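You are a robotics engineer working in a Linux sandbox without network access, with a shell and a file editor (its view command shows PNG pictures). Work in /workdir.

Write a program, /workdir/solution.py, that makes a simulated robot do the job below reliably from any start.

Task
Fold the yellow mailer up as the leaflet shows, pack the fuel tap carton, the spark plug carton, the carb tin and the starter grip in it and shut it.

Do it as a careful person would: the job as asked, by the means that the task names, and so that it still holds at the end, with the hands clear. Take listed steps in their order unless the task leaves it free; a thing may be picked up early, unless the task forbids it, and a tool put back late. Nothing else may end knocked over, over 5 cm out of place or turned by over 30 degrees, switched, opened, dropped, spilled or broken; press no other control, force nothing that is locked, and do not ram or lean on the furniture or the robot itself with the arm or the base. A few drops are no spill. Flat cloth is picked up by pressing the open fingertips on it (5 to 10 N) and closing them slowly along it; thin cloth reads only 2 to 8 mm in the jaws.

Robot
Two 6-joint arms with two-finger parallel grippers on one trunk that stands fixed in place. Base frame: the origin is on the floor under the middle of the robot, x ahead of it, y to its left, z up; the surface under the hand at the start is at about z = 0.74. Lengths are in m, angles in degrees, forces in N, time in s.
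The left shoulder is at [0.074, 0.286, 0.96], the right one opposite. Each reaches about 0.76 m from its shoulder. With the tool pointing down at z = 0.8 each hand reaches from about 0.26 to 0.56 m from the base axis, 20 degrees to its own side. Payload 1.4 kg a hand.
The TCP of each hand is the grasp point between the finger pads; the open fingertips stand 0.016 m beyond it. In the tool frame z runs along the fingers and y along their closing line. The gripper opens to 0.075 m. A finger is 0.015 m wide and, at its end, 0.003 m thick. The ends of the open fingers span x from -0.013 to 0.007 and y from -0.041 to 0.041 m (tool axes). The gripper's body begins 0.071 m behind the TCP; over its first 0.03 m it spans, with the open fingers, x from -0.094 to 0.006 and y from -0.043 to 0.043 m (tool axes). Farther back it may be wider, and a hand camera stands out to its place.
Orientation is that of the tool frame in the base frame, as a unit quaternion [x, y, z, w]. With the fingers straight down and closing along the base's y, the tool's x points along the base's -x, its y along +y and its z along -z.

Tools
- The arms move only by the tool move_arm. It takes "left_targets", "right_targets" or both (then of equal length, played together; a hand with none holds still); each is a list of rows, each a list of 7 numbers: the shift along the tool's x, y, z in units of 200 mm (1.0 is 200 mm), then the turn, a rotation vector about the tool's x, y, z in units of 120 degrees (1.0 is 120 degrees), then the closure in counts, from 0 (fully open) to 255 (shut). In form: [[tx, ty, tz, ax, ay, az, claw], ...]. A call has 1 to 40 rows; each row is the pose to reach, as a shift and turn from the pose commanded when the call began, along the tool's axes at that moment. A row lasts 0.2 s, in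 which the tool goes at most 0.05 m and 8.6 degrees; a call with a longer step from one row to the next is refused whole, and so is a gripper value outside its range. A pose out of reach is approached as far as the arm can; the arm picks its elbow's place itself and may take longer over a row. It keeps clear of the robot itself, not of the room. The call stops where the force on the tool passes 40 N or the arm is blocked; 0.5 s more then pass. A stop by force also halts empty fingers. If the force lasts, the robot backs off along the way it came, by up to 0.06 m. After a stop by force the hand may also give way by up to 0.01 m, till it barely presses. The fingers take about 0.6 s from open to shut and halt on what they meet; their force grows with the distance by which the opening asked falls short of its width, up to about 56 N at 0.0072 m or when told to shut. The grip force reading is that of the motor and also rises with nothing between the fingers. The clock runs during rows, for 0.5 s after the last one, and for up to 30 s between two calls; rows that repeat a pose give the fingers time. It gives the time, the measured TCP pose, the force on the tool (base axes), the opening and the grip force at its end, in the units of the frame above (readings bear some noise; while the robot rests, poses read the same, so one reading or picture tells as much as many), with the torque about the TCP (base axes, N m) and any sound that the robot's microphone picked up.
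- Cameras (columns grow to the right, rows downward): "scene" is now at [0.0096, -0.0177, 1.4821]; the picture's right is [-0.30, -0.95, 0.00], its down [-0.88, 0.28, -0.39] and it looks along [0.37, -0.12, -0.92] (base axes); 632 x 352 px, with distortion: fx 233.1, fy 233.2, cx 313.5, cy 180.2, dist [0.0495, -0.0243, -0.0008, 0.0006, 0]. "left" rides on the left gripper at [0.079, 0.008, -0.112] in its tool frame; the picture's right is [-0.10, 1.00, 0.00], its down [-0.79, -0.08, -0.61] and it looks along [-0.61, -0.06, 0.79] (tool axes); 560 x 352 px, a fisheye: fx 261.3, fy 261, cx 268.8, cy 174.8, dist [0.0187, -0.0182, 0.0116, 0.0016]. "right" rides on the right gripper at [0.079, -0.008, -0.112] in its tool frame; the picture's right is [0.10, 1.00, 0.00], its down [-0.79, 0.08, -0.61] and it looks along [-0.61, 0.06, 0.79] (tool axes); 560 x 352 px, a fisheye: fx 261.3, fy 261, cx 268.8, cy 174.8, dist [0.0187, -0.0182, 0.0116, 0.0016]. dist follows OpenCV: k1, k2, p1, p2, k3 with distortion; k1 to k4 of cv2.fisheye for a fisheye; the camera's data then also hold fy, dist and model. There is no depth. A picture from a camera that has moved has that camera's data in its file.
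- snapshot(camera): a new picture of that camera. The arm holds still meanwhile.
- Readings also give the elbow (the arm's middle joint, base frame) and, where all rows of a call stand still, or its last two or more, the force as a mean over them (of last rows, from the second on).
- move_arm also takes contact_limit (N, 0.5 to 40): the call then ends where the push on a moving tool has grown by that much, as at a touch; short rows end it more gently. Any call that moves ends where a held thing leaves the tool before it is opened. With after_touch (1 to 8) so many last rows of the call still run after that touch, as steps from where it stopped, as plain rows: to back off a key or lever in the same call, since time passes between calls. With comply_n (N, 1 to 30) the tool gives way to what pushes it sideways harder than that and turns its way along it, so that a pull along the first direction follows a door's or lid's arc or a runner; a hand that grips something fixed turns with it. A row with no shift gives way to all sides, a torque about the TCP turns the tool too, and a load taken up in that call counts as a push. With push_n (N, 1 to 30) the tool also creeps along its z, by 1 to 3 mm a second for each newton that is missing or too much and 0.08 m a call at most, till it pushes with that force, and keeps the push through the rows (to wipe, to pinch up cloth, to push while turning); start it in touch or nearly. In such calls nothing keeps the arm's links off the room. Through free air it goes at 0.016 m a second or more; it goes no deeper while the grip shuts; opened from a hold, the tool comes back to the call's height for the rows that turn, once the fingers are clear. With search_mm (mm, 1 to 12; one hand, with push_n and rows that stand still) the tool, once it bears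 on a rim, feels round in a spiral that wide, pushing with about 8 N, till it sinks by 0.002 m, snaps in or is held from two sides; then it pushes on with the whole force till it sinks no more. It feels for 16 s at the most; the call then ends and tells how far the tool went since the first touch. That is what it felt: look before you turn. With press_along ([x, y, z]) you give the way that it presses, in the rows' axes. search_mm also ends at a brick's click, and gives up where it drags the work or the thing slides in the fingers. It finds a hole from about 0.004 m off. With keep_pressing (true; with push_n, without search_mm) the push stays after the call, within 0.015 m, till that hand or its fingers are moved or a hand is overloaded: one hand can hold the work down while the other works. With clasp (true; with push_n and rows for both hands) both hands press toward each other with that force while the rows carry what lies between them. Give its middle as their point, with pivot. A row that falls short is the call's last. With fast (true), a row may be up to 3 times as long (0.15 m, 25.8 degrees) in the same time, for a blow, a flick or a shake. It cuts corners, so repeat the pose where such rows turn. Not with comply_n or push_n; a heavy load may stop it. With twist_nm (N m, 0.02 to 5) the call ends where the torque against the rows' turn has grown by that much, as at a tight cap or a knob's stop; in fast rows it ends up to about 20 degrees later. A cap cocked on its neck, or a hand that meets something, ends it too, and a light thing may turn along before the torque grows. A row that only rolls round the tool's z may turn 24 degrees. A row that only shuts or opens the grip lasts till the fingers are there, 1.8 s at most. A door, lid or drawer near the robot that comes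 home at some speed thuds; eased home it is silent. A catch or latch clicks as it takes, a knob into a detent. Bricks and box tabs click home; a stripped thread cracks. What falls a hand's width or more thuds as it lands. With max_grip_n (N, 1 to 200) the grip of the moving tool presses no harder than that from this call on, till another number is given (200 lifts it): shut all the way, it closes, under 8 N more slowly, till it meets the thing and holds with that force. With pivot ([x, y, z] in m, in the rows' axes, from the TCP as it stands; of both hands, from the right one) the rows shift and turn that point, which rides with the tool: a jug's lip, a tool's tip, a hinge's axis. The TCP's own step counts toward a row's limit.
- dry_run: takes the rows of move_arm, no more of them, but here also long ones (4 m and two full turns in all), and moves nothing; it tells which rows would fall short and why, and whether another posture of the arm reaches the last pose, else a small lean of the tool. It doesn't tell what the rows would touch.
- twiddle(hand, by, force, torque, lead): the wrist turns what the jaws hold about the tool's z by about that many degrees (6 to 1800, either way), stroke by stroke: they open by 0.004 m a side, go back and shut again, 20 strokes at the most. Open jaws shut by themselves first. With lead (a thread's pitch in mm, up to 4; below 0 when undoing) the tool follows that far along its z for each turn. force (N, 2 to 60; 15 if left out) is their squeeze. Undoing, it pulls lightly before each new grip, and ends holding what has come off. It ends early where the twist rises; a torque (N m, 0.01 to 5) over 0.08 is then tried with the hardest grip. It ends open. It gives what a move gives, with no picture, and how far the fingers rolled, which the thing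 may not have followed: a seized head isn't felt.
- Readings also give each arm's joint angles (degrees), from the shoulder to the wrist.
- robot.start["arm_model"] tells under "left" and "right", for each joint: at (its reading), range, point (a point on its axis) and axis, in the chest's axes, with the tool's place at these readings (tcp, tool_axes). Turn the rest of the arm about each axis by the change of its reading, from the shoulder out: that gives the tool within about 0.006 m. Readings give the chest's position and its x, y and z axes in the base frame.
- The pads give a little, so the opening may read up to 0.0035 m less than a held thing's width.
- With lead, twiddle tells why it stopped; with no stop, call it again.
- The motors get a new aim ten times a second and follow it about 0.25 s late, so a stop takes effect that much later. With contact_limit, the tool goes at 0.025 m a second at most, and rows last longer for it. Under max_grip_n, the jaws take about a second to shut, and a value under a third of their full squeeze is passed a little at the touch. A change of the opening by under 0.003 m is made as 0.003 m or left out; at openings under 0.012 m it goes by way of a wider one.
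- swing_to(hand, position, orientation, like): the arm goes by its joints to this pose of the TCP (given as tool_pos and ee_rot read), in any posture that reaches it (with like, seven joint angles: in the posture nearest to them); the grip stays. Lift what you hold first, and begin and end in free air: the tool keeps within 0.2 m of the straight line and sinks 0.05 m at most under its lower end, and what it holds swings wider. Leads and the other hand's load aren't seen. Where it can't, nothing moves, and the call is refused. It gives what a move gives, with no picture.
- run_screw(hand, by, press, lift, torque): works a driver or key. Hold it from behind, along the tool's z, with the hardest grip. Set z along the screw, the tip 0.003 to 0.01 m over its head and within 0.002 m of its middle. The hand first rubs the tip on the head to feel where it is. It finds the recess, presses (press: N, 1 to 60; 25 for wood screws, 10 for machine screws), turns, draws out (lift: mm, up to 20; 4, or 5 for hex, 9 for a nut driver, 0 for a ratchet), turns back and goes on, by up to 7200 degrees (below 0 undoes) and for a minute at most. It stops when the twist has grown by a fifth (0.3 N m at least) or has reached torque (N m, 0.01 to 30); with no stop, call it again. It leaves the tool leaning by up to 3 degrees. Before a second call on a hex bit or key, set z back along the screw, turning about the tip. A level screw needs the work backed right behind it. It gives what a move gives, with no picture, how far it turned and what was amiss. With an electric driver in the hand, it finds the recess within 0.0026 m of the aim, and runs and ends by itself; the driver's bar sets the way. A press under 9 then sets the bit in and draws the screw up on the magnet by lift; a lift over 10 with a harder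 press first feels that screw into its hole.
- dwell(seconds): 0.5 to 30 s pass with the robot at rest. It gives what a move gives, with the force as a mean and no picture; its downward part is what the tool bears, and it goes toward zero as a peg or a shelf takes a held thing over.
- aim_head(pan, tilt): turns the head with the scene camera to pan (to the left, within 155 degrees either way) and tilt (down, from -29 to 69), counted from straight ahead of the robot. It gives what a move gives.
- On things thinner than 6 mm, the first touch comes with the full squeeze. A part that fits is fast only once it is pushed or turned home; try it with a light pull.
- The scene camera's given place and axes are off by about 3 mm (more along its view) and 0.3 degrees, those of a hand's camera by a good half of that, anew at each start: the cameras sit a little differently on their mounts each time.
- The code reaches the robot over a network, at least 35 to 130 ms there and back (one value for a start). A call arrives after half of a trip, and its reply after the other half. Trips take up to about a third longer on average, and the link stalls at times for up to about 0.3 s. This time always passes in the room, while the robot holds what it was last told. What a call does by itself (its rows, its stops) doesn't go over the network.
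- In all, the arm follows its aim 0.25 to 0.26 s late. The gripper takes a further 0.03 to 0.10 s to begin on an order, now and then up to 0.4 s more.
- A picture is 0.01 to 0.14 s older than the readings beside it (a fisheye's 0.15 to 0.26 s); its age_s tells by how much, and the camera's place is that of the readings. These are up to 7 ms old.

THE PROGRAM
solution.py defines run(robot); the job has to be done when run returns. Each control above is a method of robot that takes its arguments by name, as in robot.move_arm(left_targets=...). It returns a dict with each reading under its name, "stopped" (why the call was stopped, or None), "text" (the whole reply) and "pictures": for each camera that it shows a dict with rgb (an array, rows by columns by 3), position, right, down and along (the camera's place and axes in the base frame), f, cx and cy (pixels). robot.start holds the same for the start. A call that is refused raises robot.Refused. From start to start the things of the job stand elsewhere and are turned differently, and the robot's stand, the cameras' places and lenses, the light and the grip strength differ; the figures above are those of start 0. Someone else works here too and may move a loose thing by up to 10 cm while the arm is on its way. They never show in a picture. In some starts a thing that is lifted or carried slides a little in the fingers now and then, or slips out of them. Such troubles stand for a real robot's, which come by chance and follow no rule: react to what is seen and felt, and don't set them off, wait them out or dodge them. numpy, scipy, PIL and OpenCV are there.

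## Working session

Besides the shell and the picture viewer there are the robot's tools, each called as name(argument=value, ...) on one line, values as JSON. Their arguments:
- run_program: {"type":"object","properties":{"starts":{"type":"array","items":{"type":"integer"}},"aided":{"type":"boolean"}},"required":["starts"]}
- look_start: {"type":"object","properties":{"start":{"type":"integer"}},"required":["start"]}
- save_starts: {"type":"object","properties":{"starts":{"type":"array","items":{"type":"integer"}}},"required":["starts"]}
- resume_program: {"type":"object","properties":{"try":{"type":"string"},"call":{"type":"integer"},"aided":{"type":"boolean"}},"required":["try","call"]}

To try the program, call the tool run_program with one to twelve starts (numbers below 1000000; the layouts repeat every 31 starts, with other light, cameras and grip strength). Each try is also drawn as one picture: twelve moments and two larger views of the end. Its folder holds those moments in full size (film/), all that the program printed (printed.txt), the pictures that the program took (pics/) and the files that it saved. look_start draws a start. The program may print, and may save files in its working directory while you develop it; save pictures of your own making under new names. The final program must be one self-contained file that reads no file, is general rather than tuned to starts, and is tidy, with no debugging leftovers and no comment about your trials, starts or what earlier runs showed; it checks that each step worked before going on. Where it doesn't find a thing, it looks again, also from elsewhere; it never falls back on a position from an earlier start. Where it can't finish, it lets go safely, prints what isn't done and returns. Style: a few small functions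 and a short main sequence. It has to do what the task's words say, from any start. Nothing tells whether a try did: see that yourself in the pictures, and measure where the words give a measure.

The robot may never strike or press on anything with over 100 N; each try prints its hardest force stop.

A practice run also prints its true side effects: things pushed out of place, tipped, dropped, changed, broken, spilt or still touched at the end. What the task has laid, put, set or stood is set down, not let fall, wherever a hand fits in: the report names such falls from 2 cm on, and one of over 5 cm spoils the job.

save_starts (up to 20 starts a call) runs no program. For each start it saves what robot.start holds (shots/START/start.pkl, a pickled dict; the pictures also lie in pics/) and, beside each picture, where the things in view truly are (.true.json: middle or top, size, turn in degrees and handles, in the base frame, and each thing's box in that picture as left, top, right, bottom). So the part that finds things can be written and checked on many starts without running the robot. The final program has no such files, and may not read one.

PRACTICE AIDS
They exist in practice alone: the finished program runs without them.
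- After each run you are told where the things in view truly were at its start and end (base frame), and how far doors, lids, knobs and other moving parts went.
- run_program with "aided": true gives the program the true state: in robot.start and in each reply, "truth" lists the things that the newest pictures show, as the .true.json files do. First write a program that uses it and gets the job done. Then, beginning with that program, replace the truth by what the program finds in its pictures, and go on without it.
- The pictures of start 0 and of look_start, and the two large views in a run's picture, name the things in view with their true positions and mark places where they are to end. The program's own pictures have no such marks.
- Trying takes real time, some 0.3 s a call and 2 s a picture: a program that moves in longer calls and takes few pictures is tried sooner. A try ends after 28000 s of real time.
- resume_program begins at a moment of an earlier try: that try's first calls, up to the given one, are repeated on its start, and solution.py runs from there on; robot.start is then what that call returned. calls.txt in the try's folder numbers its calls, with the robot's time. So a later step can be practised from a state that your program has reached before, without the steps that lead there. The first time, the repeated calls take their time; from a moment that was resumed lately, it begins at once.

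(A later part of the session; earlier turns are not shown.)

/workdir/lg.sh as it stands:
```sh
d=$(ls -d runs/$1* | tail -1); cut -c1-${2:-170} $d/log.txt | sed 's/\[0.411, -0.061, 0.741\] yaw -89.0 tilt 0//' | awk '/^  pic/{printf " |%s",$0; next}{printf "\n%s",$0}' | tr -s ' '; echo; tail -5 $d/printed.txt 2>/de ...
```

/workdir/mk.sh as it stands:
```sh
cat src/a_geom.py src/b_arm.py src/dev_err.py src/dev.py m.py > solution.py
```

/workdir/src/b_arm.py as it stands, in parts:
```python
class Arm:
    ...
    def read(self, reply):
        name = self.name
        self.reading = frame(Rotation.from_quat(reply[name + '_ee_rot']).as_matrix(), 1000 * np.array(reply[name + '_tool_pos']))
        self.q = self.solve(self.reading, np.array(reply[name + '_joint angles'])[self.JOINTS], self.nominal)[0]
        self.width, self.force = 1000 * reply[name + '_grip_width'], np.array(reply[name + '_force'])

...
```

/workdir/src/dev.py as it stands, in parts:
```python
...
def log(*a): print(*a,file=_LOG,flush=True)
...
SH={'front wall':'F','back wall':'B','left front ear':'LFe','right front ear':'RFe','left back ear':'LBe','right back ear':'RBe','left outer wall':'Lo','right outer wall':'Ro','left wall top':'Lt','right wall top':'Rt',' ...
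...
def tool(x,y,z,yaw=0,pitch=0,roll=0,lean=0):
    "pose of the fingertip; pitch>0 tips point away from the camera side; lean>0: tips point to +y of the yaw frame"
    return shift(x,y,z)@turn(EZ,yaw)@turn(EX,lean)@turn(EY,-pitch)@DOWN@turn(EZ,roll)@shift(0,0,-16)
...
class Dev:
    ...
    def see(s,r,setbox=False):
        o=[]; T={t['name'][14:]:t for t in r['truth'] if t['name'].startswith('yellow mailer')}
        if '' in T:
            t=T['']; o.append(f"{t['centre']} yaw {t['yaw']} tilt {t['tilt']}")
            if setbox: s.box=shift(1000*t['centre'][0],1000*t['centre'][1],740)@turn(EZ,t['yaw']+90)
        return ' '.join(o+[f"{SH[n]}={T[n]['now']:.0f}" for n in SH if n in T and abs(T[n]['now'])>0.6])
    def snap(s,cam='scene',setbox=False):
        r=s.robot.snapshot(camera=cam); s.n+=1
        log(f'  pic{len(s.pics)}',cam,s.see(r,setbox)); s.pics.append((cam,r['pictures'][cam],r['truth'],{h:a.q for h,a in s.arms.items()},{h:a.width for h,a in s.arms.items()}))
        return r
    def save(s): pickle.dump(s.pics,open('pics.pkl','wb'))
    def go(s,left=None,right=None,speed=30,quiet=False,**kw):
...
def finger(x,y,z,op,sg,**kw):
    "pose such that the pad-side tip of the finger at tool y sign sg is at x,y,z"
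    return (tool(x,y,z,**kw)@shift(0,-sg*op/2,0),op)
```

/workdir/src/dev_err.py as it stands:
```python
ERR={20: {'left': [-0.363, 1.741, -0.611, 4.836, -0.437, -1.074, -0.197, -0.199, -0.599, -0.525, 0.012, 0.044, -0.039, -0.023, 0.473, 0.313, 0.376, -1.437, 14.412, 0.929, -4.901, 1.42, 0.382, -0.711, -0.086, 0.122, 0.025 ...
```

```bash
cd /workdir; cat > m.py <<'E'
def run(robot):
    d=Dev(robot,ERR[20])
    L=lambda z:tool(0,85,z,yaw=-70,pitch=35)
    d.go(right=(tool(0,-250,120),75),quiet=True)
    d.go(left=(L(60),0),quiet=True); d.go(left=L(12),quiet=True); d.go(left=[L(2),(L(2),0,[0,0,-14])],speed=5)
    op=50
    R=lambda y,z,lean=20:finger(0,y,z,op,-1,lean=lean)
    d.go(right=[R(-252,40),R(-252,10)],quiet=True)
    d.go(right=[(*R(-248,0),(0,0,-3)),(*R(-238,0),(0,2,-3)),(*R(-238,0),(0,5,-1))],speed=3)
    for y,z,l,f in ((-237,12,20,5),(-234,28,25,4),(-226,45,30,3),(-205,50,35,0),(-190,45,35,0)):
        d.go(right=[(*R(y,z,l),(0,f,0))],speed=3); d.snap('right')
    def A(th,rho,phi):
        t=np.radians(th); return R(-108.2-rho*np.cos(t)-1.5*np.sin(t),1.5+rho*np.sin(t)-1.5*np.cos(t),90-phi)
    d.go(right=[A(45,55,50)],speed=8); r=d.snap('right')
    if 'Ro' not in d.see(r): return
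    arc=lambda a,b:[A(t,55,np.clip(t-12,45,60)) for t in np.linspace(a,b,int(abs(a-b)/10)+1)]
    d.go(right=arc(45,60),speed=10); d.snap('right')
    d.go(right=arc(60,25),speed=10); d.snap('right')
    d.go(right=arc(25,90),speed=10); d.snap('right')
    d.go(right=arc(90,40),speed=10); d.snap('right')
    robot.dwell(seconds=20); d.snap('right')
    d.go(right=arc(40,90),speed=10); d.snap('right'); robot.dwell(seconds=20)
    d.go(right=arc(90,40),speed=10); d.snap('right')
    d.go(left=L(100)); d.go(left=tool(0,200,150))
    d.go(right=arc(40,90),speed=10); d.snap('right')
    d.go(right=arc(90,50),speed=10); d.snap('right'); d.snap()
    d.save()
E
sh mk.sh
```

```text
(no output)
```

run_program(starts=[20], aided=true)

```text
start 20: the program ran to its end; ended at 28 s after 18 calls; force stops 0; side effects: kit mailer is still touched; picture: runs/016_start20/film.png
truly, at the start (base frame, m): yellow mailer middle [0.411, -0.061, 0.741], turned -89.0 degrees; fuel tap carton middle [0.423, -0.414, 0.751], turned -45.0 degrees; yellow mailer inside top [0.415, -0.061, 0.743], turned -89.0 degrees; spark plug carton middle [0.306, 0.289, 0.751], turned 96.0 degrees; carb tin middle [0.548, -0.286, 0.749], turned -132.0 degrees; starter grip middle [0.581, 0.199, 0.749], turned 118.0 degrees; yellow mailer left front ear middle [0.312, 0.072, 0.741], turned to -0.0 degrees (shut 90.0, open 0.0); yellow mailer front wall middle [0.313, -0.063, 0.741], turned to 0.0 degrees (shut 90.0, open 0.0); yellow mailer left outer wall middle [0.409, 0.079, 0.741], turned to 0.0 degrees (shut 90.0, open 0.0); yellow mailer left wall top middle [0.408, 0.114, 0.741], turned to 0.0 degrees (shut 90.0, open 0.0); yellow mailer left inner wall middle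 [0.408, 0.148, 0.741], turned to 0.0 degrees (shut 90.0, open 0.0); yellow mailer right front ear middle [0.316, -0.198, 0.741], turned to -0.0 degrees (shut 90.0, open 0.0); yellow mailer right outer wall middle [0.413, -0.201, 0.741], turned to 0.0 degrees (shut 90.0, open 0.0); yellow mailer right wall top middle [0.414, -0.236, 0.741], turned to 0.0 degrees (shut 90.0, open 0.0); yellow mailer left back ear middle [0.506, 0.075, 0.741], turned to 0.0 degrees (shut 90.0, open 0.0); yellow mailer right inner wall middle [0.414, -0.27, 0.741], turned to 0.0 degrees (shut 90.0, open 0.0)
truly, at the end (base frame, m): yellow mailer middle [0.411, -0.061, 0.741], turned -89.0 degrees; fuel tap carton middle [0.423, -0.414, 0.751], turned -45.0 degrees; yellow mailer inside top [0.415, -0.061, 0.743], turned -89.0 degrees; spark plug carton middle [0.306, 0.289, 0.751], turned 96.0 degrees; carb tin middle [0.548, -0.286, 0.749], turned -132.0 degrees; starter grip middle [0.581, 0.199, 0.749], turned 118.0 degrees; yellow mailer left outer wall middle [0.409, 0.079, 0.741], turned to 0.0 degrees (shut 90.0, open 0.0); yellow mailer right outer wall middle [0.413, -0.201, 0.742], turned to 0.0 degrees (shut 90.0, open 0.0); yellow mailer right wall top middle [0.414, -0.236, 0.742], turned to 0.0 degrees (shut 90.0, open 0.0); yellow mailer left wall top middle [0.408, 0.114, 0.742], turned to -0.0 degrees (shut 90.0, open 0.0); yellow mailer right inner wall middle [0.414, -0.27, 0.742], turned to 0.2 degrees (shut 90.0, open 0.0); yellow mailer left front ear middle [0.312, 0.072, 0.742], turned to 0.0 degrees (shut 90.0, open 0.0); yellow mailer left back ear middle [0.506, 0.075, 0.741], turned to 0.0 degrees (shut 90.0, open 0.0); yellow mailer right back ear middle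 [0.51, -0.194, 0.742], turned to -0.0 degrees (shut 90.0, open 0.0); yellow mailer left inner wall middle [0.408, 0.148, 0.742], turned to -0.0 degrees (shut 90.0, open 0.0); yellow mailer right front ear middle [0.316, -0.198, 0.742], turned to -0.0 degrees (shut 90.0, open 0.0)
truly, parts that move: yellow mailer left front ear turns from 90 (shut) to 0 (open) degrees: -0 at the start, -0 to -0 on the way, 0 at the end; yellow mailer front wall turns from 90 (shut) to 0 (open) degrees: 0 at the start, 0 to 0 on the way, 0 at the end; yellow mailer left outer wall turns from 90 (shut) to 0 (open) degrees: 0 at the start, 0 to 0 on the way, 0 at the end; yellow mailer left wall top turns from 90 (shut) to 0 (open) degrees: 0 at the start, 0 to 0 on the way, -0 at the end; yellow mailer left inner wall turns from 90 (shut) to 0 (open) degrees: 0 at the start, 0 to 0 on the way, -0 at the end; yellow mailer right front ear turns from 90 (shut) to 0 (open) degrees: -0 at the start, -0 to -0 on the way, -0 at the end; yellow mailer right outer wall turns from 90 (shut) to 0 (open) degrees: 0 at the start, 0 to 6.3 on the way, 0 at the end; yellow mailer right wall top turns from 90 (shut) to 0 (open) degrees: 0 at the start, 0 to 5 on the way, 0 at the end
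```

```bash
cd /workdir; sh lg.sh 016
```

```text
4 go l [ 0. 85. 2.] err [-3.9 -1. -0.1] F [-1. 0.2 15.3] w 0.0
6 go r [ 0. -214.5 8.6] err [0.8 2.4 0.6] F [-0.6 -4.8 0.7] w 50.3
7 go r [ 0. -213.5 20.6] err [ 0.6 1.9 -1.8] F [ 0.8 -3.8 0.1] w 50.3 | pic0 right Ro=3 Rt=1 Ri=1
9 go r [ 0. -211.3 38.6] err [ 0.6 1.1 -2.1] F [ 0.9 -3. -0.2] w 50.3 | pic1 right Ro=6 Rt=5 Ri=4
11 go r [ 0. -204.3 57.5] err [-2.4 13.3 2.6] F [ 2.6 -1.2 -1.6] w 50.0 | pic2 right 
13 go r [ 0. -184.5 64.3] err [-1.4 0.3 -0.2] F [ 1.8 -0.4 -1.5] w 50.0 | pic3 right 
15 go r [ 0. -169.5 59.3] err [-0.4 -1. -1. ] F [ 0.6 -0.3 -0.6] w 50.0 | pic4 right 
17 go r [ 0. -129. 55.4] err [ 1.1 -1.4 1.5] F [ 0.2 -0.5 0.1] w 50.0 | pic5 right 
```

```bash
cd /workdir; cat > crop.py <<'E'
import sys,cv2,glob,numpy as np,os
# crop.py RUN x0 y0 x1 y1 scale idx... (coordinates in the rotated picture)
d=sorted(glob.glob(f'runs/{sys.argv[1]}*'))[-1]; fs=sorted(glob.glob(d+'/pics/*.png'))[3:]
x0,y0,x1,y1,s=map(int,sys.argv[2:7]); o=[]
for a in sys.argv[7:]:
    im=cv2.imread(fs[int(a)])
    if 'scene' not in fs[int(a)]: im=im[::-1,::-1]
    o.append(cv2.resize(im[y0:y1,x0:x1],None,fx=s,fy=s,interpolation=cv2.INTER_CUBIC))
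cv2.imwrite('v/a.png',np.hstack(o))
E
python3 crop.py 016 270 130 410 300 4 0 1
```

```text
(no output)
```

View /workdir/v/a.png

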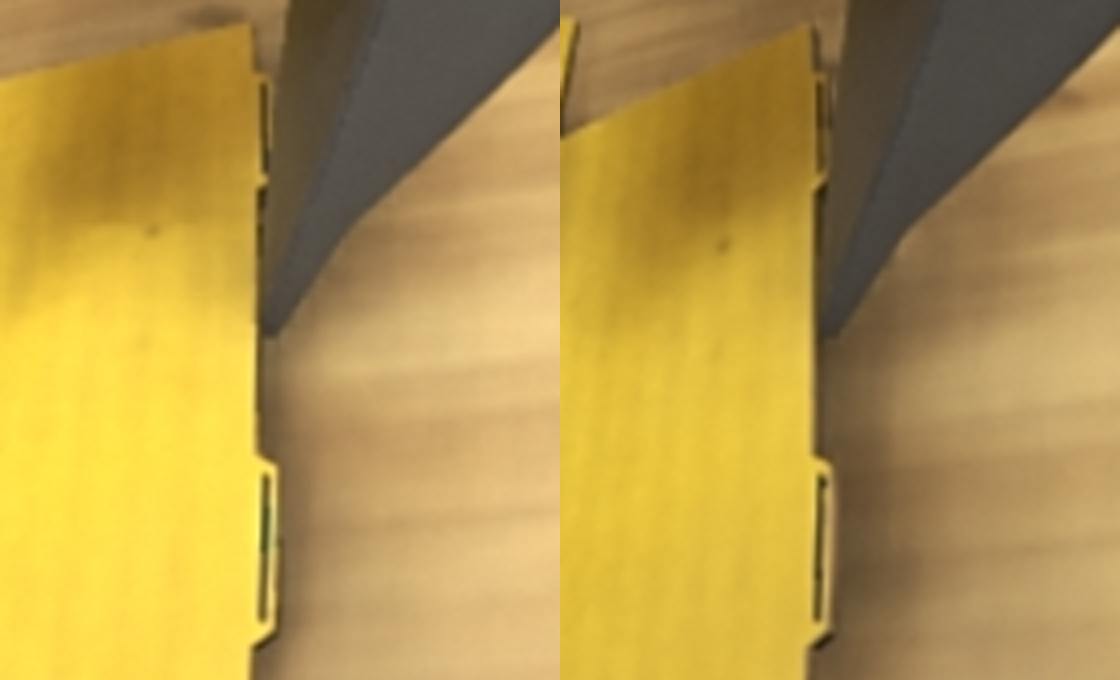

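```bash
cd /workdir; sh lg.sh 012; sh lg.sh 013;  sed -n '/^def run/,$p' runs/012*/solution.py
```

```text
1 go r [ 0. -250. 120.] -> [ -0.4 -250.3 120.6] F [-2.9 0.3 0. ] w 75.0
46 go l [ 0. 300. 150.] -> [ 0.2 299.4 150. ] F [ 0.3 0.6 -0.2] w 0.0
46 go r [ 0. -250. 150.] -> [ -1.2 -250.6 146.1] F [-0.2 -0.1 -0.6] w 75.0
right hand would fall short: row 1 (row 1: joint 4 at its end (1 is at the shoulder); short by 0.174 m and 0.0 degrees; no clear posture reaches the last pose from here)
left hand would fall short: row 7 (row 7: the arm would meet the other arm; short by 0.026 m and 0.0 degrees; no clear posture reaches the last pose from here; it does wi
right hand would fall short: row 7 (row 7: the arm would meet the other arm; short by 0.023 m and 0.0 degrees; another posture of the arm reaches the last pose)

1 go r [ 0. -250. 120.] -> [ -0.6 -250. 120.9] F [-2.2 0.1 0.2] w 75.0
2 go l [ 0. 85. 60.] -> [ 1.1 83.7 62.9] F [-0. -0.7 0.5] w 0.0
3 go l [ 0. 85. 12.] -> [ 1.4 84.6 14. ] F [ 0.1 -0.6 1.9] w 0.0
4 go l [ 0. 85. 2.] -> [-3.8 83.2 2. ] F [ 0.2 1.7 16.7] w 0.0
5 go r [ 0. -225.9 38.7] -> [ 1. -226.1 40.2] F [-0. -0.1 0.5] w 75.0
6 go r [ 0. -195.9 52.7] -> [ -0.5 -197. 49.4] F [-0.1 -0.1 -0.2] w 75.0
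7 go r [ 0. -145.3 89.3] -> [ -1.2 -146.1 87.3] F [ 1.3 -0.5 1. ] w 75.0 | pic0 right 
def run(robot):
    d=Dev(robot,ERR[20]); out=[]
    d.go(right=(tool(0,-250,120),75))
    for x,y,yaw,pitch,lean in ((20,100,-70,35,0),(-40,60,-30,0,0),(0,80,20,10,-25),(-30,60,-110,-10,20)):
        L=lambda z:tool(x,y,z,yaw=yaw,pitch=pitch,lean=lean); a=d.arms['left']
        d.go(left=(L(50),0),quiet=True); d.go(left=L(12),quiet=True)
        for z in (5,1,-3,-7,-11,-7,-3,1):
            r=d.go(left=L(z),speed=5,quiet=True); tl,P,A=a.nominal(a.q)
            tau=np.cross(A,tl[:3,3]-P)@a.force/1000+A@np.array(r['left_moment'])
            out.append((a.aim-a.q,tau,a.force))
        d.go(left=L(50),quiet=True)
    pickle.dump(out,open('k.pkl','wb'))
    # guard probes
    d.go(left=tool(0,300,150),right=tool(0,-250,150))
    a=d.arms['right']; T=inv(a.command)@d.box@tool(0,250,150)
    log(robot.dry_run(right_targets=[[*map(float,T[:3,3]/200),0,0,0,0]])['text'])
    b=d.arms['left']; U=inv(b.command)@d.box@tool(0,0,100); T=inv(a.command)@d.box@tool(0,0,100)
    log(robot.dry_run(right_targets=[[*map(float,T[:3,3]/200*k/8),0,0,0,0] for k in range(1,9)],left_targets=[[*map(float,U[:3,3]/200*k/8),0,0,0,0] for k in range(1,9)])['text'])
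```

```bash
cd /workdir; for r in 009 010 011; do echo $r; sh lg.sh $r 140| tail -18; done;  sed -n '/^def run/,$p' runs/011*/solution.py
```

```text
009
11 go r [ 0. -204.3 15.5] -> [ 1.3 -213.8 13.4] F [ 0.1 -3.2 0.2] w 50.2 | pic2 right 
13 go r [ 0. -200.3 19.5] -> [ 0.8 -213.2 14.6] F [ 0.1 -4.3 -0.1] w 50.3 | pic3 right 
15 go r [ 0. -200.3 23.5] -> [ 1. -213.5 18.2] F [ 0.8 -3. -0.8] w 50.2 | pic4 right Ro=2
17 go r [ 0. -200.3 28.5] -> [ -1.3 -204.2 24.5] F [ 0.4 -0.5 -0.5] w 50.0 | pic5 right 
19 go r [ 0. -198.3 36.5] -> [ -1.6 -200.1 33. ] F [-0.7 0.1 -1.4] w 50.0 | pic6 right 
21 go r [ 0. -193.3 46.5] -> [ -0.9 -194.9 43.5] F [-0.5 -0.5 -0.2] w 50.0 | pic7 right 
23 go r [ 0. -238.3 52.5] -> [ -0.5 -236.3 52.2] F [-3.1 0.2 0.6] w 50.0 | pic8 right 
25 go r [ 0. -233.9 59.2] -> [ 0.4 -233.9 59.5] F [ 1.9 0.8 -0.5] w 50.0
26 go r [ 0. -233.9 27.2] -> [ 0.5 -234. 29.5] F [-1.6 1.2 1.2] w 50.0
27 go r [ 0. -233.9 21.2] -> [ -0.3 -234.7 22.4] F [-2.3 1.8 0.4] w 50.0 | pic9 right 
29 go r [ 0. -221.9 21.2] -> [ 0.9 -226.8 21.1] F [ 0.5 -1.9 2. ] w 50.0 | pic10 right 
31 go r [ 0. -209.9 22.2] -> [ 1.4 -216.2 21.4] F [ 0.2 -2.7 0.7] w 50.0 | pic11 right Ro=2 Rt=1
33 go r [ 0. -205.9 26.2] -> [ 0.2 -211.3 22.5] F [ 1.2 -0.5 -1.3] w 50.2 | pic12 right Ro=3 Rt=2 Ri=1
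35 go r [ 0. -205.9 30.2] -> [ 0.2 -211.2 25.7] F [-0.1 -1. -0.8] w 50.2 | pic13 right Ro=4 Rt=2 Ri=2
37 go r [ 0. -205.9 35.2] -> [ 0. -210.8 30. ] F [ 0.8 -0.5 -0.5] w 50.0 | pic14 right Ro=6 Rt=2 Ri=2
39 go r [ 0. -203.9 43.2] -> [ 0.1 -208.9 38. ] F [ 1.1 -1.6 -0.8] w 50.2 | pic15 right Ro=8 Rt=4 Ri=4
41 go r [ 0. -198.9 53.2] -> [ -0.2 -205.4 46.9] F [-1. -1.6 -0.9] w 50.2 | pic16 right Ro=11 Rt=6 Ri=5
43 go r [ 0. -243.9 59.2] -> [ 0.3 -244.4 60.4] F [-0.8 1. 0.9] w 50.0 | pic17 right 
010
STOP stopped in row 3 (left hand): the force on the tool passed its limit at 40 N (the readings are from after the stop); the commanded pose
3 go l [ 90. 95. -25.] -> [91.9 94. 7.3] F [ 0.6 -0.9 0.7] w 0.2
4 go r [ 0. -233.9 27.2] -> [ -3.1 -233.3 29.1] F [-2. 0.6 1.2] w 50.0
5 go r [ 0. -203.9 43.2] -> [ -2.8 -206. 40.3] F [ 0.2 -0.3 -0.4] w 50.0
6 go r [ 0. -153.3 79.7] -> [ -2.7 -154.5 78.1] F [ 1.5 -0.8 -0.4] w 50.0 | pic0 right [0.408, -0.05, 0.741] yaw -92.0 tilt 0
8 go r [ 0. -125.8 78.5] -> [ -2. -125.8 78.8] F [ 0.2 -0. -1. ] w 50.0 | pic1 right [0.408, -0.05, 0.741] yaw -92.0 tilt 0
10 go r [ 0. -189.1 45.1] -> [ -2.2 -187.4 46.6] F [-0.4 0.6 0.7] w 50.0 | pic2 right [0.408, -0.05, 0.741] yaw -92.0 tilt 0
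12 go r [ 0. -84.9 77. ] -> [ -1.5 -85.5 78.8] F [-1.1 -0.7 -0.2] w 50.0 | pic3 right [0.408, -0.05, 0.741] yaw -92.0 tilt 0 | pic4 right [0.408, -0.05, 0.741] yaw -92.0 tilt 0
15 go r [ 0. -144.1 70.5] -> [ -0.5 -143.8 71.1] F [ 1.2 -0.1 0.5] w 50.0 | pic5 right [0.408, -0.05, 0.741] yaw -92.0 tilt 0
STOP None ['hed as far as the arm can: row 13 (row 13: the arm would meet the other arm; short by 0.004 m and 2.0 degrees)']
17 go r [ 0. -50.3 55.2] -> [ -2.7 -63.2 68.7] F [-0.5 -0.1 -0.1] w 50.0 | pic6 right [0.408, -0.05, 0.741] yaw -92.0 tilt 0
STOP None ['ached as far as the arm can: row 1 (row 1: the arm would meet the other arm; short by 0.008 m and 4.0 degrees)']
19 go r [ 0. -105.3 80.4] -> [ -2.5 -63. 68.7] F [-0.3 -0.4 0.2] w 50.0 | pic7 right [0.408, -0.05, 0.741] yaw -92.0 tilt 0
    ~~~~^^^^^^^^^^^^^^^^^^^^^^^^^^^^^^
  File "solution.py", line 176, in go
    if miss>1: s.save(); raise RuntimeError(f"IK MISS {h} {miss} {qs[h]} {tip(T)}")
                         ^^^^^^^^^^^^^^^^^^^^^^^^^^^^^^^^^^^^^^^^^^^^^^^^^^^^^^^^^^
RuntimeError: IK MISS right 25.548753589234586 [ 40.7  87.7  14.3  88.  121.3  47.7] [  0.  -35.4  32.2]
011

1 go r [ 0. -250. 120.] -> [ -0.4 -250.3 120.6] F [-2.9 0.3 0. ] w 75.0
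2 go l [ 20. 100. 60.] -> [20.3 99.1 61.7] F [-1.4 0.4 0.7] w 0.0
3 go l [ 20. 100. 15.] -> [21.7 99.9 17.4] F [-1.2 -0.3 0.8] w 0.0
STOP stopped in row 8 (left hand): the force on the tool passed its limit at 40 N (the readings are from after the stop); the commanded pose
4 go l [ 20. 100. -25.] -> [36.1 85.4 6.5] F [ 0.8 -1.5 -0.3] w 0.0
5 go r [ 0. -225.9 38.7] -> [ 0.5 -227.2 41.2] F [-0.7 -0.9 0.3] w 75.0
6 go r [ 0. -195.9 52.7] -> [ -1.3 -198.6 50.2] F [ 0.8 -0.5 -0.8] w 75.0
7 go r [ 0. -145.3 89.3] -> [ -1.9 -147.1 87.9] F [ 0.4 -0.2 -1. ] w 75.0 | pic0 right [0.417, -0.067, 0.741] yaw -91.0 tilt 0
9 go r [ 0. -115.9 86.2] -> [ -1.2 -115.8 84.8] F [ 1.7 -0.6 -0.3] w 75.0 | pic1 right [0.417, -0.067, 0.741] yaw -91.0 tilt 0
11 go r [ 0. -181.1 54.7] -> [ -1.2 -179.7 57. ] F [-2.6 1.5 -0.1] w 75.0 | pic2 right [0.417, -0.067, 0.741] yaw -91.0 tilt 0
13 go r [ 0. -73.5 83.2] -> [ -0.4 -74. 84.9] F [-2.2 -1.2 0.3] w 75.0 | pic3 right [0.417, -0.067, 0.741] yaw -91.0 tilt 0 | pic4 right [0.417, -0.067, 0.741] yaw -91.0 tilt 0
16 go r [ 0. -136.1 80.1] -> [ -0.6 -136.5 81.9] F [-1.8 1. 1.4] w 75.0 | pic5 right [0.417, -0.068, 0.741] yaw -91.0 tilt 0
18 go r [ 0. -37.3 74.3] -> [ -0.5 -37.9 77.8] F [2.1 0.6 0.1] w 75.0 | pic6 right [0.417, -0.068, 0.741] yaw -91.0 tilt 0
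20 go r [ 0. -93.8 85.3] -> [ -1.1 -94.3 83.9] F [2. 0.3 0. ] w 75.0 | pic7 right [0.417, -0.068, 0.741] yaw -91.0 tilt 0
22 go r [ 0. -17.8 58.6] -> [ -0.7 -18.6 61.1] F [-1.3 -0.4 -0.1] w 75.0 | pic8 right [0.417, -0.068, 0.741] yaw -91.0 tilt 0
24 go r [ 0. -67.2 83.1] -> [ 0.5 -66.7 81.6] F [ 0.6 0.4 -0.8] w 75.0 | pic9 right [0.417, -0.068, 0.741] yaw -91.0 tilt 0
26 go r [ 0. -124.7 151.6] -> [ -1.6 -124.8 148.3] F [-1.4 0.9 -1.3] w 75.0 | pic10 right [0.417, -0.068, 0.741] yaw -91.0 tilt 0 | pic11 scene [0.417, -0.068, 0.741] yaw -91.0 tilt 0 | pic12 right [0.417, -0.068, 0.741] yaw -91.0 tilt 0 | pic13 right [0.417, -0.068, 0.741] yaw -91.0 tilt 0
def run(robot):
    d=Dev(robot,ERR[20])
    L=lambda z:tool(20,100,z,yaw=-70,pitch=35)
    d.go(right=(tool(0,-250,120),75))
    d.go(left=(L(60),0)); d.go(left=L(15)); d.go(left=L(-25),speed=5)
    R=lambda y,z,lean=50:finger(0,y,z,75,-1,lean=lean)
    d.go(right=[R(-250,40),R(-250,10)]); d.go(right=[R(-250,2),R(-238,2),R(-226,3),R(-222,7),R(-222,16),R(-220,24)],speed=3)
    def A(th,rho,phi):
        t=np.radians(th); return R(-108.2-rho*np.cos(t)-1.5*np.sin(t),1.5+rho*np.sin(t)-1.5*np.cos(t),90-phi)
    d.go(right=[A(20,115,40),A(30,105,40),A(45,85,40)],speed=8); d.snap('right')
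    arc=lambda a,b:[A(t,72,np.clip(t-8,40,75)) for t in np.linspace(a,b,int(abs(a-b)/10)+1)]
    last=45
    for top in (60,90,120,140):
        d.go(right=arc(last,top),speed=10); d.snap('right')
        if top==90: robot.dwell(seconds=10); d.snap('right')
        last=top-45
        d.go(right=arc(top,max(last,40))+([A(last,100,40)] if last<40 else []),speed=10); d.snap('right')
        last=max(last,45)
    d.go(right=A(70,150,75)); d.snap('right'); d.snap()
    robot.dwell(seconds=30); d.snap('right'); robot.dwell(seconds=30); d.snap('right')
    d.save()
```

```bash
cd /workdir; sed -i 's/{T\[n\]\[.now.\]:.0f}/{T[n]["now"]:.1f}/; s/abs(T\[n\]\[.now.\])>0.6/abs(T[n]["now"])>0.35/' src/dev.py; python3 - <<'E'
s=open('src/dev.py').read()
s=s.replace('''f"{SH[n]}={T[n]["now"]:.1f}"''','''f"{SH[n]}={round(T[n]['now'],1 if abs(T[n]['now'])<5 else None)}"''')
open('src/dev.py','w').write(s)
E
cat > m.py <<'E'
def run(robot):
    d=Dev(robot,ERR[20])
    L=lambda z:tool(0,85,z,yaw=-70,pitch=35)
    d.go(right=(tool(0,-250,120),75),quiet=True)
    d.go(left=(L(60),0),quiet=True); d.go(left=L(12),quiet=True); d.go(left=[L(2),(L(2),0,[0,-2,-20])],speed=5)
    op=0
    R=lambda y,z,lean=15:finger(0,y-2,z,op,-1,lean=lean)
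    def start():
        d.go(right=[R(-252,40),R(-252,10)],quiet=True)
        d.go(right=[(*R(-248,0),(0,0,-3)),(*R(-238,0),(0,2,-3)),(*R(-238,0),(0,8,-1))],speed=3)
    path=((-237,12),(-234,28),(-226,45),(-212,60),(-195,72),(-175,80))
    for n in (2,3,4,6):
        start()
        d.go(right=[(*R(y,z),(0,8,0)) for y,z in path[:n]],speed=6); d.snap('right')
        y,z=path[n-1]
        d.go(right=[R(y-5,z),R(-260,z)],speed=10,quiet=True); r=d.snap('right')
        if max([t.get('now',0) for t in r['truth']])>4: break
    robot.dwell(seconds=20); d.snap('right')
    d.save()
E
sh mk.sh
```

```text
(no output)
```

run_program(starts=[20], aided=true)

```text
start 20: the program ran to its end; ended at 84 s after 30 calls; force stops 0; side effects: kit mailer is still touched; picture: runs/017_start20/film.png
truly, at the start (base frame, m): yellow mailer middle [0.411, -0.061, 0.741], turned -89.0 degrees; fuel tap carton middle [0.423, -0.414, 0.751], turned -45.0 degrees; yellow mailer inside top [0.415, -0.061, 0.743], turned -89.0 degrees; spark plug carton middle [0.306, 0.289, 0.751], turned 96.0 degrees; carb tin middle [0.548, -0.286, 0.749], turned -132.0 degrees; starter grip middle [0.581, 0.199, 0.749], turned 118.0 degrees; yellow mailer left front ear middle [0.312, 0.072, 0.741], turned to -0.0 degrees (shut 90.0, open 0.0); yellow mailer front wall middle [0.313, -0.063, 0.741], turned to 0.0 degrees (shut 90.0, open 0.0); yellow mailer left outer wall middle [0.409, 0.079, 0.741], turned to 0.0 degrees (shut 90.0, open 0.0); yellow mailer left wall top middle [0.408, 0.114, 0.741], turned to 0.0 degrees (shut 90.0, open 0.0); yellow mailer left inner wall middle [0.408, 0.148, 0.741], turned to 0.0 degrees (shut 90.0, open 0.0); yellow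 mailer right front ear middle [0.316, -0.198, 0.741], turned to -0.0 degrees (shut 90.0, open 0.0); yellow mailer right outer wall middle [0.413, -0.201, 0.741], turned to 0.0 degrees (shut 90.0, open 0.0); yellow mailer right wall top middle [0.414, -0.236, 0.741], turned to 0.0 degrees (shut 90.0, open 0.0); yellow mailer left back ear middle [0.506, 0.075, 0.741], turned to 0.0 degrees (shut 90.0, open 0.0); yellow mailer right inner wall middle [0.414, -0.27, 0.741], turned to 0.0 degrees (shut 90.0, open 0.0)
truly, at the end (base frame, m): yellow mailer middle [0.411, -0.061, 0.741], turned -89.0 degrees; fuel tap carton middle [0.423, -0.414, 0.751], turned -45.0 degrees; yellow mailer inside top [0.415, -0.061, 0.743], turned -89.0 degrees; spark plug carton middle [0.306, 0.289, 0.751], turned 96.0 degrees; carb tin middle [0.548, -0.286, 0.749], turned -132.0 degrees; starter grip middle [0.581, 0.199, 0.749], turned 118.0 degrees; yellow mailer left outer wall middle [0.409, 0.079, 0.741], turned to 0.0 degrees (shut 90.0, open 0.0); yellow mailer left wall top middle [0.408, 0.114, 0.742], turned to -0.0 degrees (shut 90.0, open 0.0); yellow mailer left front ear middle [0.312, 0.072, 0.742], turned to 0.0 degrees (shut 90.0, open 0.0); yellow mailer left back ear middle [0.506, 0.075, 0.742], turned to 0.0 degrees (shut 90.0, open 0.0); yellow mailer right inner wall middle [0.414, -0.27, 0.742], turned to -0.1 degrees (shut 90.0, open 0.0); yellow mailer left inner wall middle [0.408, 0.148, 0.742], turned to -0.0 degrees (shut 90.0, open 0.0); yellow mailer right wall top middle [0.414, -0.236, 0.742], turned to -0.2 degrees (shut 90.0, open 0.0); yellow mailer front wall middle [0.313, -0.063, 0.742], turned to 0.0 degrees (shut 90.0, open 0.0); yellow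 mailer back wall middle [0.509, -0.06, 0.741], turned to 0.0 degrees (shut 90.0, open 0.0); yellow mailer right outer wall middle [0.413, -0.201, 0.742], turned to 0.2 degrees (shut 90.0, open 0.0)
truly, parts that move: yellow mailer left front ear turns from 90 (shut) to 0 (open) degrees: -0 at the start, -0 to -0 on the way, 0 at the end; yellow mailer front wall turns from 90 (shut) to 0 (open) degrees: 0 at the start, 0 to 0 on the way, 0 at the end; yellow mailer left outer wall turns from 90 (shut) to 0 (open) degrees: 0 at the start, 0 to 0 on the way, 0 at the end; yellow mailer left wall top turns from 90 (shut) to 0 (open) degrees: 0 at the start, 0 to 0 on the way, -0 at the end; yellow mailer left inner wall turns from 90 (shut) to 0 (open) degrees: 0 at the start, 0 to 0 on the way, -0 at the end; yellow mailer right front ear turns from 90 (shut) to 0 (open) degrees: -0 at the start, -0 to -0 on the way, -0 at the end; yellow mailer right outer wall turns from 90 (shut) to 0 (open) degrees: 0 at the start, 0 to 0.2 on the way, 0.2 at the end; yellow mailer right wall top turns from 90 (shut) to 0 (open) degrees: 0 at the start, -0.3 to 0 on the way, -0.2 at the end
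```

```bash
cd /workdir; sh lg.sh 017
```

```text
4 go l [ 0. 85. 2.] err [-5.8 -2.2 -1.3] F [-0.9 0.6 20.7] w 0.0
6 go r [ 0. -240. 0.] err [0.8 3.8 0.4] F [ 0.5 -6.7 0.3] w 0.0
7 go r [ 0. -236. 28.] err [-4.2 33.4 4.8] F [ 1.1 -0. 0.3] w 0.0 | pic0 right | pic1 right 
12 go r [ 0. -240. 0.] err [0.3 4.1 0.5] F [ 0.6 -7.7 0.6] w 0.0
13 go r [ 0. -228. 45.] err [-6.5 35.4 4.6] F [ 0.4 -0.9 -1. ] w 0.0 | pic2 right | pic3 right 
18 go r [ 0. -240. 0.] err [0.2 4. 0.1] F [-0.2 -7.1 2.6] w 0.0
19 go r [ 0. -214. 60.] err [-4.4 35.6 5. ] F [ 1.3 0.1 -0.4] w 0.0 | pic4 right | pic5 right 
24 go r [ 0. -240. 0.] err [0.2 4.2 0.4] F [-0.6 -6.9 1.5] w 0.0
25 go r [ 0. -177. 80.] err [-2.5 35.1 6.1] F [ 2.7 0.1 -1. ] w 0.0 | pic6 right | pic7 right | pic8 right 
```

```bash
cd /workdir; cat > m.py <<'E'
def run(robot):
    d=Dev(robot,ERR[20])
    L=lambda z:tool(0,85,z,yaw=-70,pitch=35)
    d.go(right=(tool(0,-250,120),75),quiet=True)
    d.go(left=(L(60),0),quiet=True); d.go(left=L(12),quiet=True); d.go(left=[L(2),(L(2),0,[0,-2,-18])],speed=5)
    op=50
    R=lambda y,z,lean:finger(0,y,z,op,-1,lean=lean)
    path=((-235,12),(-233,24),(-229,36),(-223,48),(-213,60),(-198,72))
    for lean,dl,push in ((10,0,4),(10,-1,4),(20,0,5),(5,-0.5,3)):
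        log('==',lean,dl,push)
        d.go(right=[R(-252,40,lean),R(-252,10,lean)],quiet=True)
        d.go(right=[(*R(-248,0,lean),(0,0,-4)),(*R(-236,0,lean),(0,2,-4)),(*R(-236,0,lean),(0,push,-2))],speed=3)
        for y,z in path:
            l=lean+dl*z/2
            d.go(right=[(*R(y,z,l),(0,push,0))],speed=3); r=d.snap('right')
            if max([t.get('now',0) for t in r['truth']])<2: break
        d.go(right=[R(y-5,z,l),R(-260,z,l)],speed=10,quiet=True); r=d.snap('right')
        if max([t.get('now',0) for t in r['truth']])>4: break
    robot.dwell(seconds=20); d.snap('right')
    d.save()
E
sh mk.sh
```

```text
(no output)
```

run_program(starts=[20], aided=true)

```text
start 20: the program ran to its end; ended at 85 s after 48 calls; force stops 0; side effects: kit mailer is still touched; picture: runs/018_start20/film.png
truly, at the start (base frame, m): yellow mailer middle [0.411, -0.061, 0.741], turned -89.0 degrees; fuel tap carton middle [0.423, -0.414, 0.751], turned -45.0 degrees; yellow mailer inside top [0.415, -0.061, 0.743], turned -89.0 degrees; spark plug carton middle [0.306, 0.289, 0.751], turned 96.0 degrees; carb tin middle [0.548, -0.286, 0.749], turned -132.0 degrees; starter grip middle [0.581, 0.199, 0.749], turned 118.0 degrees; yellow mailer left front ear middle [0.312, 0.072, 0.741], turned to -0.0 degrees (shut 90.0, open 0.0); yellow mailer front wall middle [0.313, -0.063, 0.741], turned to 0.0 degrees (shut 90.0, open 0.0); yellow mailer left outer wall middle [0.409, 0.079, 0.741], turned to 0.0 degrees (shut 90.0, open 0.0); yellow mailer left wall top middle [0.408, 0.114, 0.741], turned to 0.0 degrees (shut 90.0, open 0.0); yellow mailer left inner wall middle [0.408, 0.148, 0.741], turned to 0.0 degrees (shut 90.0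, open 0.0); yellow mailer right front ear middle [0.316, -0.198, 0.741], turned to -0.0 degrees (shut 90.0, open 0.0); yellow mailer right outer wall middle [0.413, -0.201, 0.741], turned to 0.0 degrees (shut 90.0, open 0.0); yellow mailer right wall top middle [0.414, -0.236, 0.741], turned to 0.0 degrees (shut 90.0, open 0.0); yellow mailer left back ear middle [0.506, 0.075, 0.741], turned to 0.0 degrees (shut 90.0, open 0.0); yellow mailer right inner wall middle [0.414, -0.27, 0.741], turned to 0.0 degrees (shut 90.0, open 0.0)
truly, at the end (base frame, m): yellow mailer middle [0.411, -0.061, 0.741], turned -89.0 degrees; fuel tap carton middle [0.423, -0.414, 0.751], turned -45.0 degrees; yellow mailer inside top [0.415, -0.061, 0.743], turned -89.0 degrees; spark plug carton middle [0.306, 0.289, 0.751], turned 96.0 degrees; carb tin middle [0.548, -0.286, 0.749], turned -132.0 degrees; starter grip middle [0.581, 0.199, 0.749], turned 118.0 degrees; yellow mailer left outer wall middle [0.409, 0.079, 0.742], turned to 0.1 degrees (shut 90.0, open 0.0); yellow mailer left wall top middle [0.408, 0.114, 0.742], turned to -0.0 degrees (shut 90.0, open 0.0); yellow mailer right inner wall middle [0.414, -0.27, 0.747], turned to -1.6 degrees (shut 90.0, open 0.0); yellow mailer left front ear middle [0.312, 0.072, 0.742], turned to 0.0 degrees (shut 90.0, open 0.0); yellow mailer left back ear middle [0.506, 0.075, 0.742], turned to 0.0 degrees (shut 90.0, open 0.0); yellow mailer right wall top middle [0.414, -0.236, 0.742], turned to 9.0 degrees (shut 90.0, open 0.0); yellow mailer left inner wall middle [0.408, 0.148, 0.742], turned to -0.0 degrees (shut 90.0, open 0.0); yellow mailer front wall middle [0.313, -0.063, 0.742], turned to 0.0 degrees (shut 90.0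, open 0.0); yellow mailer back wall middle [0.509, -0.06, 0.741], turned to 0.0 degrees (shut 90.0, open 0.0); yellow mailer right outer wall middle [0.413, -0.201, 0.741], turned to -0.0 degrees (shut 90.0, open 0.0)
truly, parts that move: yellow mailer left front ear turns from 90 (shut) to 0 (open) degrees: -0 at the start, -0 to -0 on the way, 0 at the end; yellow mailer front wall turns from 90 (shut) to 0 (open) degrees: 0 at the start, 0 to 0 on the way, 0 at the end; yellow mailer left outer wall turns from 90 (shut) to 0 (open) degrees: 0 at the start, 0 to 0.1 on the way, 0.1 at the end; yellow mailer left wall top turns from 90 (shut) to 0 (open) degrees: 0 at the start, 0 to 0 on the way, -0 at the end; yellow mailer left inner wall turns from 90 (shut) to 0 (open) degrees: 0 at the start, 0 to 0 on the way, -0 at the end; yellow mailer right front ear turns from 90 (shut) to 0 (open) degrees: -0 at the start, -0 to -0 on the way, -0 at the end; yellow mailer right outer wall turns from 90 (shut) to 0 (open) degrees: 0 at the start, 0 to 11.6 on the way, -0 at the end; yellow mailer right wall top turns from 90 (shut) to 0 (open) degrees: 0 at the start, -0.9 to 29.6 on the way, 9 at the end
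```

```bash
cd /workdir; sh lg.sh 018
```

```text
4 go l [ 0. 85. 2.] err [-5.2 -1.9 -0.7] F [-0.3 -0.2 16.7] w 0.0
== 10 0 4
6 go r [ 0. -211.4 4.3] err [-0.4 0.3 -0.4] F [ 0.3 -3.4 1.4] w 50.3
7 go r [ 0. -210.4 16.3] err [-0.9 -0.4 -3.5] F [ 0.4 -3.2 0. ] w 50.3 | pic0 right Ro=2.7 Rt=1.2 Ri=0.9
9 go r [ 0. -208.4 28.3] err [-0.8 -1.2 -2.3] F [ 2.8 -3.2 -2.2] w 50.2 | pic1 right Ro=6 Rt=3.9 Ri=3.5
11 go r [ 0. -204.4 40.3] err [-0. -0.9 -1.8] F [ 0.7 -4.5 0.1] w 50.3 | pic2 right Ro=7 Rt=8 Ri=8
13 go r [ 0. -198.4 52.3] err [-1. 16.3 -0.1] F [ 0.1 -0.5 -0.6] w 50.0 | pic3 right Ro=0.4 Rt=-0.4 | pic4 right Ro=0.4 Rt=-0.4
== 10 -1 4
18 go r [ 0. -211.4 4.3] err [ 0.7 0.4 -0.4] F [ 0.6 -3.5 0.9] w 50.3
19 go r [ 0. -210.1 13.7] err [ 0.5 -0.3 -2.5] F [-3.2 -4.6 0.4] w 50.3 | pic5 right Ro=2.8 Rt=1.5 Ri=1.3
21 go r [ 0. -208. 23.1] err [ 0.6 -1.1 -3.6] F [-1.2 -4.3 0.5] w 50.3 | pic6 right Ro=5 Rt=4.3 Ri=3.9
23 go r [ 0. -204.2 32.5] err [ 1.2 -0.6 -0.1] F [-2.3 -5. 1.8] w 50.3 | pic7 right Ro=8 Rt=8 Ri=8
25 go r [ 0. -198.7 42. ] err [ 1.1 -0.8 1.7] F [-1.3 -3.5 0.3] w 50.3 | pic8 right Ro=12 Rt=12 Ri=11
27 go r [ 0. -189.5 51.4] err [ 4.9 17.8 -1.8] F [0.6 0.8 0.6] w 50.0 | pic9 right Ro=0.8 Rt=-0.9 Ri=-0.8 | pic10 right Ro=0.8 Rt=-0.8 Ri=-0.8
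== 20 0 5
32 go r [ 0. -212.5 8.6] err [-0.8 0.7 0.5] F [-0.1 -4.7 2.7] w 50.3
33 go r [ 0. -211.5 20.6] err [-1.2 0.1 -2.8] F [ 0.8 -5.4 0.1] w 50.3 | pic11 right Ro=2.4 Rt=1.3 Ri=1.0
35 go r [ 0. -209.5 32.6] err [-1.6 -0.4 -2.5] F [ 0.4 -3.8 0.7] w 50.3 | pic12 right Ro=4.9 Rt=4.4 Ri=4.0
37 go r [ 0. -205.5 44.6] err [-1.1 -0.1 -1.4] F [-0.2 -5.6 -0.4] w 50.3 | pic13 right Ro=6 Rt=9 Ri=9
39 go r [ 0. -199.5 56.6] err [-0.7 -0.1 -0.3] F [-0.6 -6.1 0.8] w 50.3 | pic14 right Ro=8 Rt=14 Ri=13
41 go r [ 0. -189.5 68.6] err [-0.4 1.9 0.3] F [-0.9 -2.9 1.5] w 50.3 | pic15 right Ro=7 Rt=30 Ri=15
43 go r [ 0. -174.5 80.6] err [-3.9 19.5 1.5] F [ 0.4 -0.2 -0.6] w 50.0 | pic16 right Rt=9 Ri=-1.6 | pic17 right Rt=9 Ri=-1.6 | pic18 right Rt=9 Ri=-1.6
```

```bash
cd /workdir
cat > m.py <<'E'
def run(robot):
    d=Dev(robot,ERR[20])
    L=lambda z,y=85:tool(0,y,z,yaw=-70,pitch=35)
    d.go(right=(tool(0,-250,120),75),quiet=True)
    d.go(left=(L(60),0),quiet=True); d.go(left=L(12),quiet=True); d.go(left=[L(2),(L(2),0,[0,0,-20])],speed=5)
    log('finger-card friction')
    D=lambda x,z:tool(x,-140,z)
    d.go(right=[(D(-30,40),0),D(-30,10)],quiet=True); d.go(right=[(D(-30,2),0,(0,0,-6))],speed=3)
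    for x in (-15,0,15,30): d.go(right=[(D(x,2),0,(0,0,-6))],speed=3)
    d.go(right=D(20,60),quiet=True); d.snap('right',True)
    op=40
    R=lambda x,z,lean:finger(x,-75,z,op,-1,lean=lean,yaw=-90)
    def A(th,lean):
        t=np.radians(th); return R(-66.5-60.5*np.cos(t),60.5*np.sin(t),lean)
    for lean,dl,push in ((12,0,5),(12,-0.5,7),(8,-1,9)):
        log('==',lean,dl,push)
        d.go(right=[R(-143,40,lean),R(-143,10,lean)],quiet=True)
        d.go(right=[(*R(-139,0,lean),(0,0,-4)),(*R(-127,0,lean),(2,0,-4)),(*R(-127,0,lean),(push,0,-2))],speed=3)
        for th in (10,25,40,55):
            t=np.radians(th); fp=min(2,th/8)
            d.go(right=[(*A(th,lean+dl*th),(push*np.cos(t)+fp*np.sin(t),0,-push*np.sin(t)+fp*np.cos(t)))],speed=3); r=d.snap('right')
            if max([t.get('now',0) for t in r['truth']])<th-10 or ' F=' not in d.see(r): break
        d.go(right=[A(th,lean+dl*th),R(-150,60,lean)],speed=10,quiet=True); r=d.snap('right',True)
        if max([t.get('now',0) for t in r['truth']])>4: break
    log('table friction')
    for y in (95,105,115,125): d.go(left=[(L(2,y),0,[0,0,-15])],speed=3)
    d.snap('right')
    d.save()
E
sh mk.sh
```

```text
(no output)
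```

run_program(starts=[20], aided=true)

```text
start 20: the program crashed; ended at 24 s after 12 calls; force stops 0; side effects: kit mailer is still touched; picture: runs/019_start20/film.png
truly, at the start (base frame, m): yellow mailer middle [0.411, -0.061, 0.741], turned -89.0 degrees; fuel tap carton middle [0.423, -0.414, 0.751], turned -45.0 degrees; yellow mailer inside top [0.415, -0.061, 0.743], turned -89.0 degrees; spark plug carton middle [0.306, 0.289, 0.751], turned 96.0 degrees; carb tin middle [0.548, -0.286, 0.749], turned -132.0 degrees; starter grip middle [0.581, 0.199, 0.749], turned 118.0 degrees; yellow mailer left front ear middle [0.312, 0.072, 0.741], turned to -0.0 degrees (shut 90.0, open 0.0); yellow mailer front wall middle [0.313, -0.063, 0.741], turned to 0.0 degrees (shut 90.0, open 0.0); yellow mailer left outer wall middle [0.409, 0.079, 0.741], turned to 0.0 degrees (shut 90.0, open 0.0); yellow mailer left wall top middle [0.408, 0.114, 0.741], turned to 0.0 degrees (shut 90.0, open 0.0); yellow mailer left inner wall middle [0.408, 0.148, 0.741], turned to 0.0 degrees (shut 90.0, open 0.0); yellow mailer right front ear middle [0.316, -0.198, 0.741], turned to -0.0 degrees (shut 90.0, open 0.0); yellow mailer right outer wall middle [0.413, -0.201, 0.741], turned to 0.0 degrees (shut 90.0, open 0.0); yellow mailer right wall top middle [0.414, -0.236, 0.741], turned to 0.0 degrees (shut 90.0, open 0.0); yellow mailer left back ear middle [0.506, 0.075, 0.741], turned to 0.0 degrees (shut 90.0, open 0.0); yellow mailer right inner wall middle [0.414, -0.27, 0.741], turned to 0.0 degrees (shut 90.0, open 0.0)
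truly, at the end (base frame, m): yellow mailer middle [0.412, -0.061, 0.741], turned -89.0 degrees; fuel tap carton middle [0.423, -0.414, 0.751], turned -45.0 degrees; yellow mailer inside top [0.416, -0.061, 0.743], turned -89.0 degrees; spark plug carton middle [0.306, 0.289, 0.751], turned 96.0 degrees; carb tin middle [0.548, -0.286, 0.749], turned -132.0 degrees; starter grip middle [0.581, 0.199, 0.749], turned 118.0 degrees; yellow mailer left outer wall middle [0.409, 0.079, 0.741], turned to 0.0 degrees (shut 90.0, open 0.0); yellow mailer right outer wall middle [0.415, -0.201, 0.742], turned to 0.1 degrees (shut 90.0, open 0.0); yellow mailer left wall top middle [0.408, 0.114, 0.742], turned to -0.0 degrees (shut 90.0, open 0.0); yellow mailer right wall top middle [0.416, -0.236, 0.742], turned to 0.1 degrees (shut 90.0, open 0.0); yellow mailer left front ear middle [0.312, 0.071, 0.742], turned to 0.0 degrees (shut 90.0, open 0.0); yellow mailer right inner wall middle [0.417, -0.27, 0.742], turned to -0.0 degrees (shut 90.0, open 0.0); yellow mailer right back ear middle [0.512, -0.194, 0.742], turned to 0.0 degrees (shut 90.0, open 0.0); yellow mailer left back ear middle [0.505, 0.076, 0.741], turned to 0.0 degrees (shut 90.0, open 0.0); yellow mailer left inner wall middle [0.407, 0.148, 0.742], turned to -0.0 degrees (shut 90.0, open 0.0); yellow mailer front wall middle [0.314, -0.063, 0.742], turned to 0.0 degrees (shut 90.0, open 0.0)
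truly, parts that move: yellow mailer left front ear turns from 90 (shut) to 0 (open) degrees: -0 at the start, -0 to -0 on the way, 0 at the end; yellow mailer front wall turns from 90 (shut) to 0 (open) degrees: 0 at the start, 0 to 0 on the way, 0 at the end; yellow mailer left outer wall turns from 90 (shut) to 0 (open) degrees: 0 at the start, 0 to 0 on the way, 0 at the end; yellow mailer left wall top turns from 90 (shut) to 0 (open) degrees: 0 at the start, 0 to 0 on the way, -0 at the end; yellow mailer left inner wall turns from 90 (shut) to 0 (open) degrees: 0 at the start, 0 to 0 on the way, -0 at the end; yellow mailer right front ear turns from 90 (shut) to 0 (open) degrees: -0 at the start, -0 to -0 on the way, 0 at the end; yellow mailer right outer wall turns from 90 (shut) to 0 (open) degrees: 0 at the start, 0 to 0.1 on the way, 0.1 at the end; yellow mailer right wall top turns from 90 (shut) to 0 (open) degrees: 0 at the start, 0 to 0.1 on the way, 0.1 at the end
Traceback (most recent call last):
  File "solution.py", line 223, in run
    d.go(right=[R(-143,40,lean),R(-143,10,lean)],quiet=True)
    ~~~~^^^^^^^^^^^^^^^^^^^^^^^^^^^^^^^^^^^^^^^^^^^^^^^^^^^^
  File "solution.py", line 176, in go
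    if miss>1: s.save(); raise RuntimeError(f"IK MISS {h} {miss} {qs[h]} {tip(T)}")
                         ^^^^^^^^^^^^^^^^^^^^^^^^^^^^^^^^^^^^^^^^^^^^^^^^^^^^^^^^^^
RuntimeError: IK MISS right 11.759092177601302 [ 33.1   3.6 148.   15.5  96.4 118. ] [-123.4  -75.    44.2]
```

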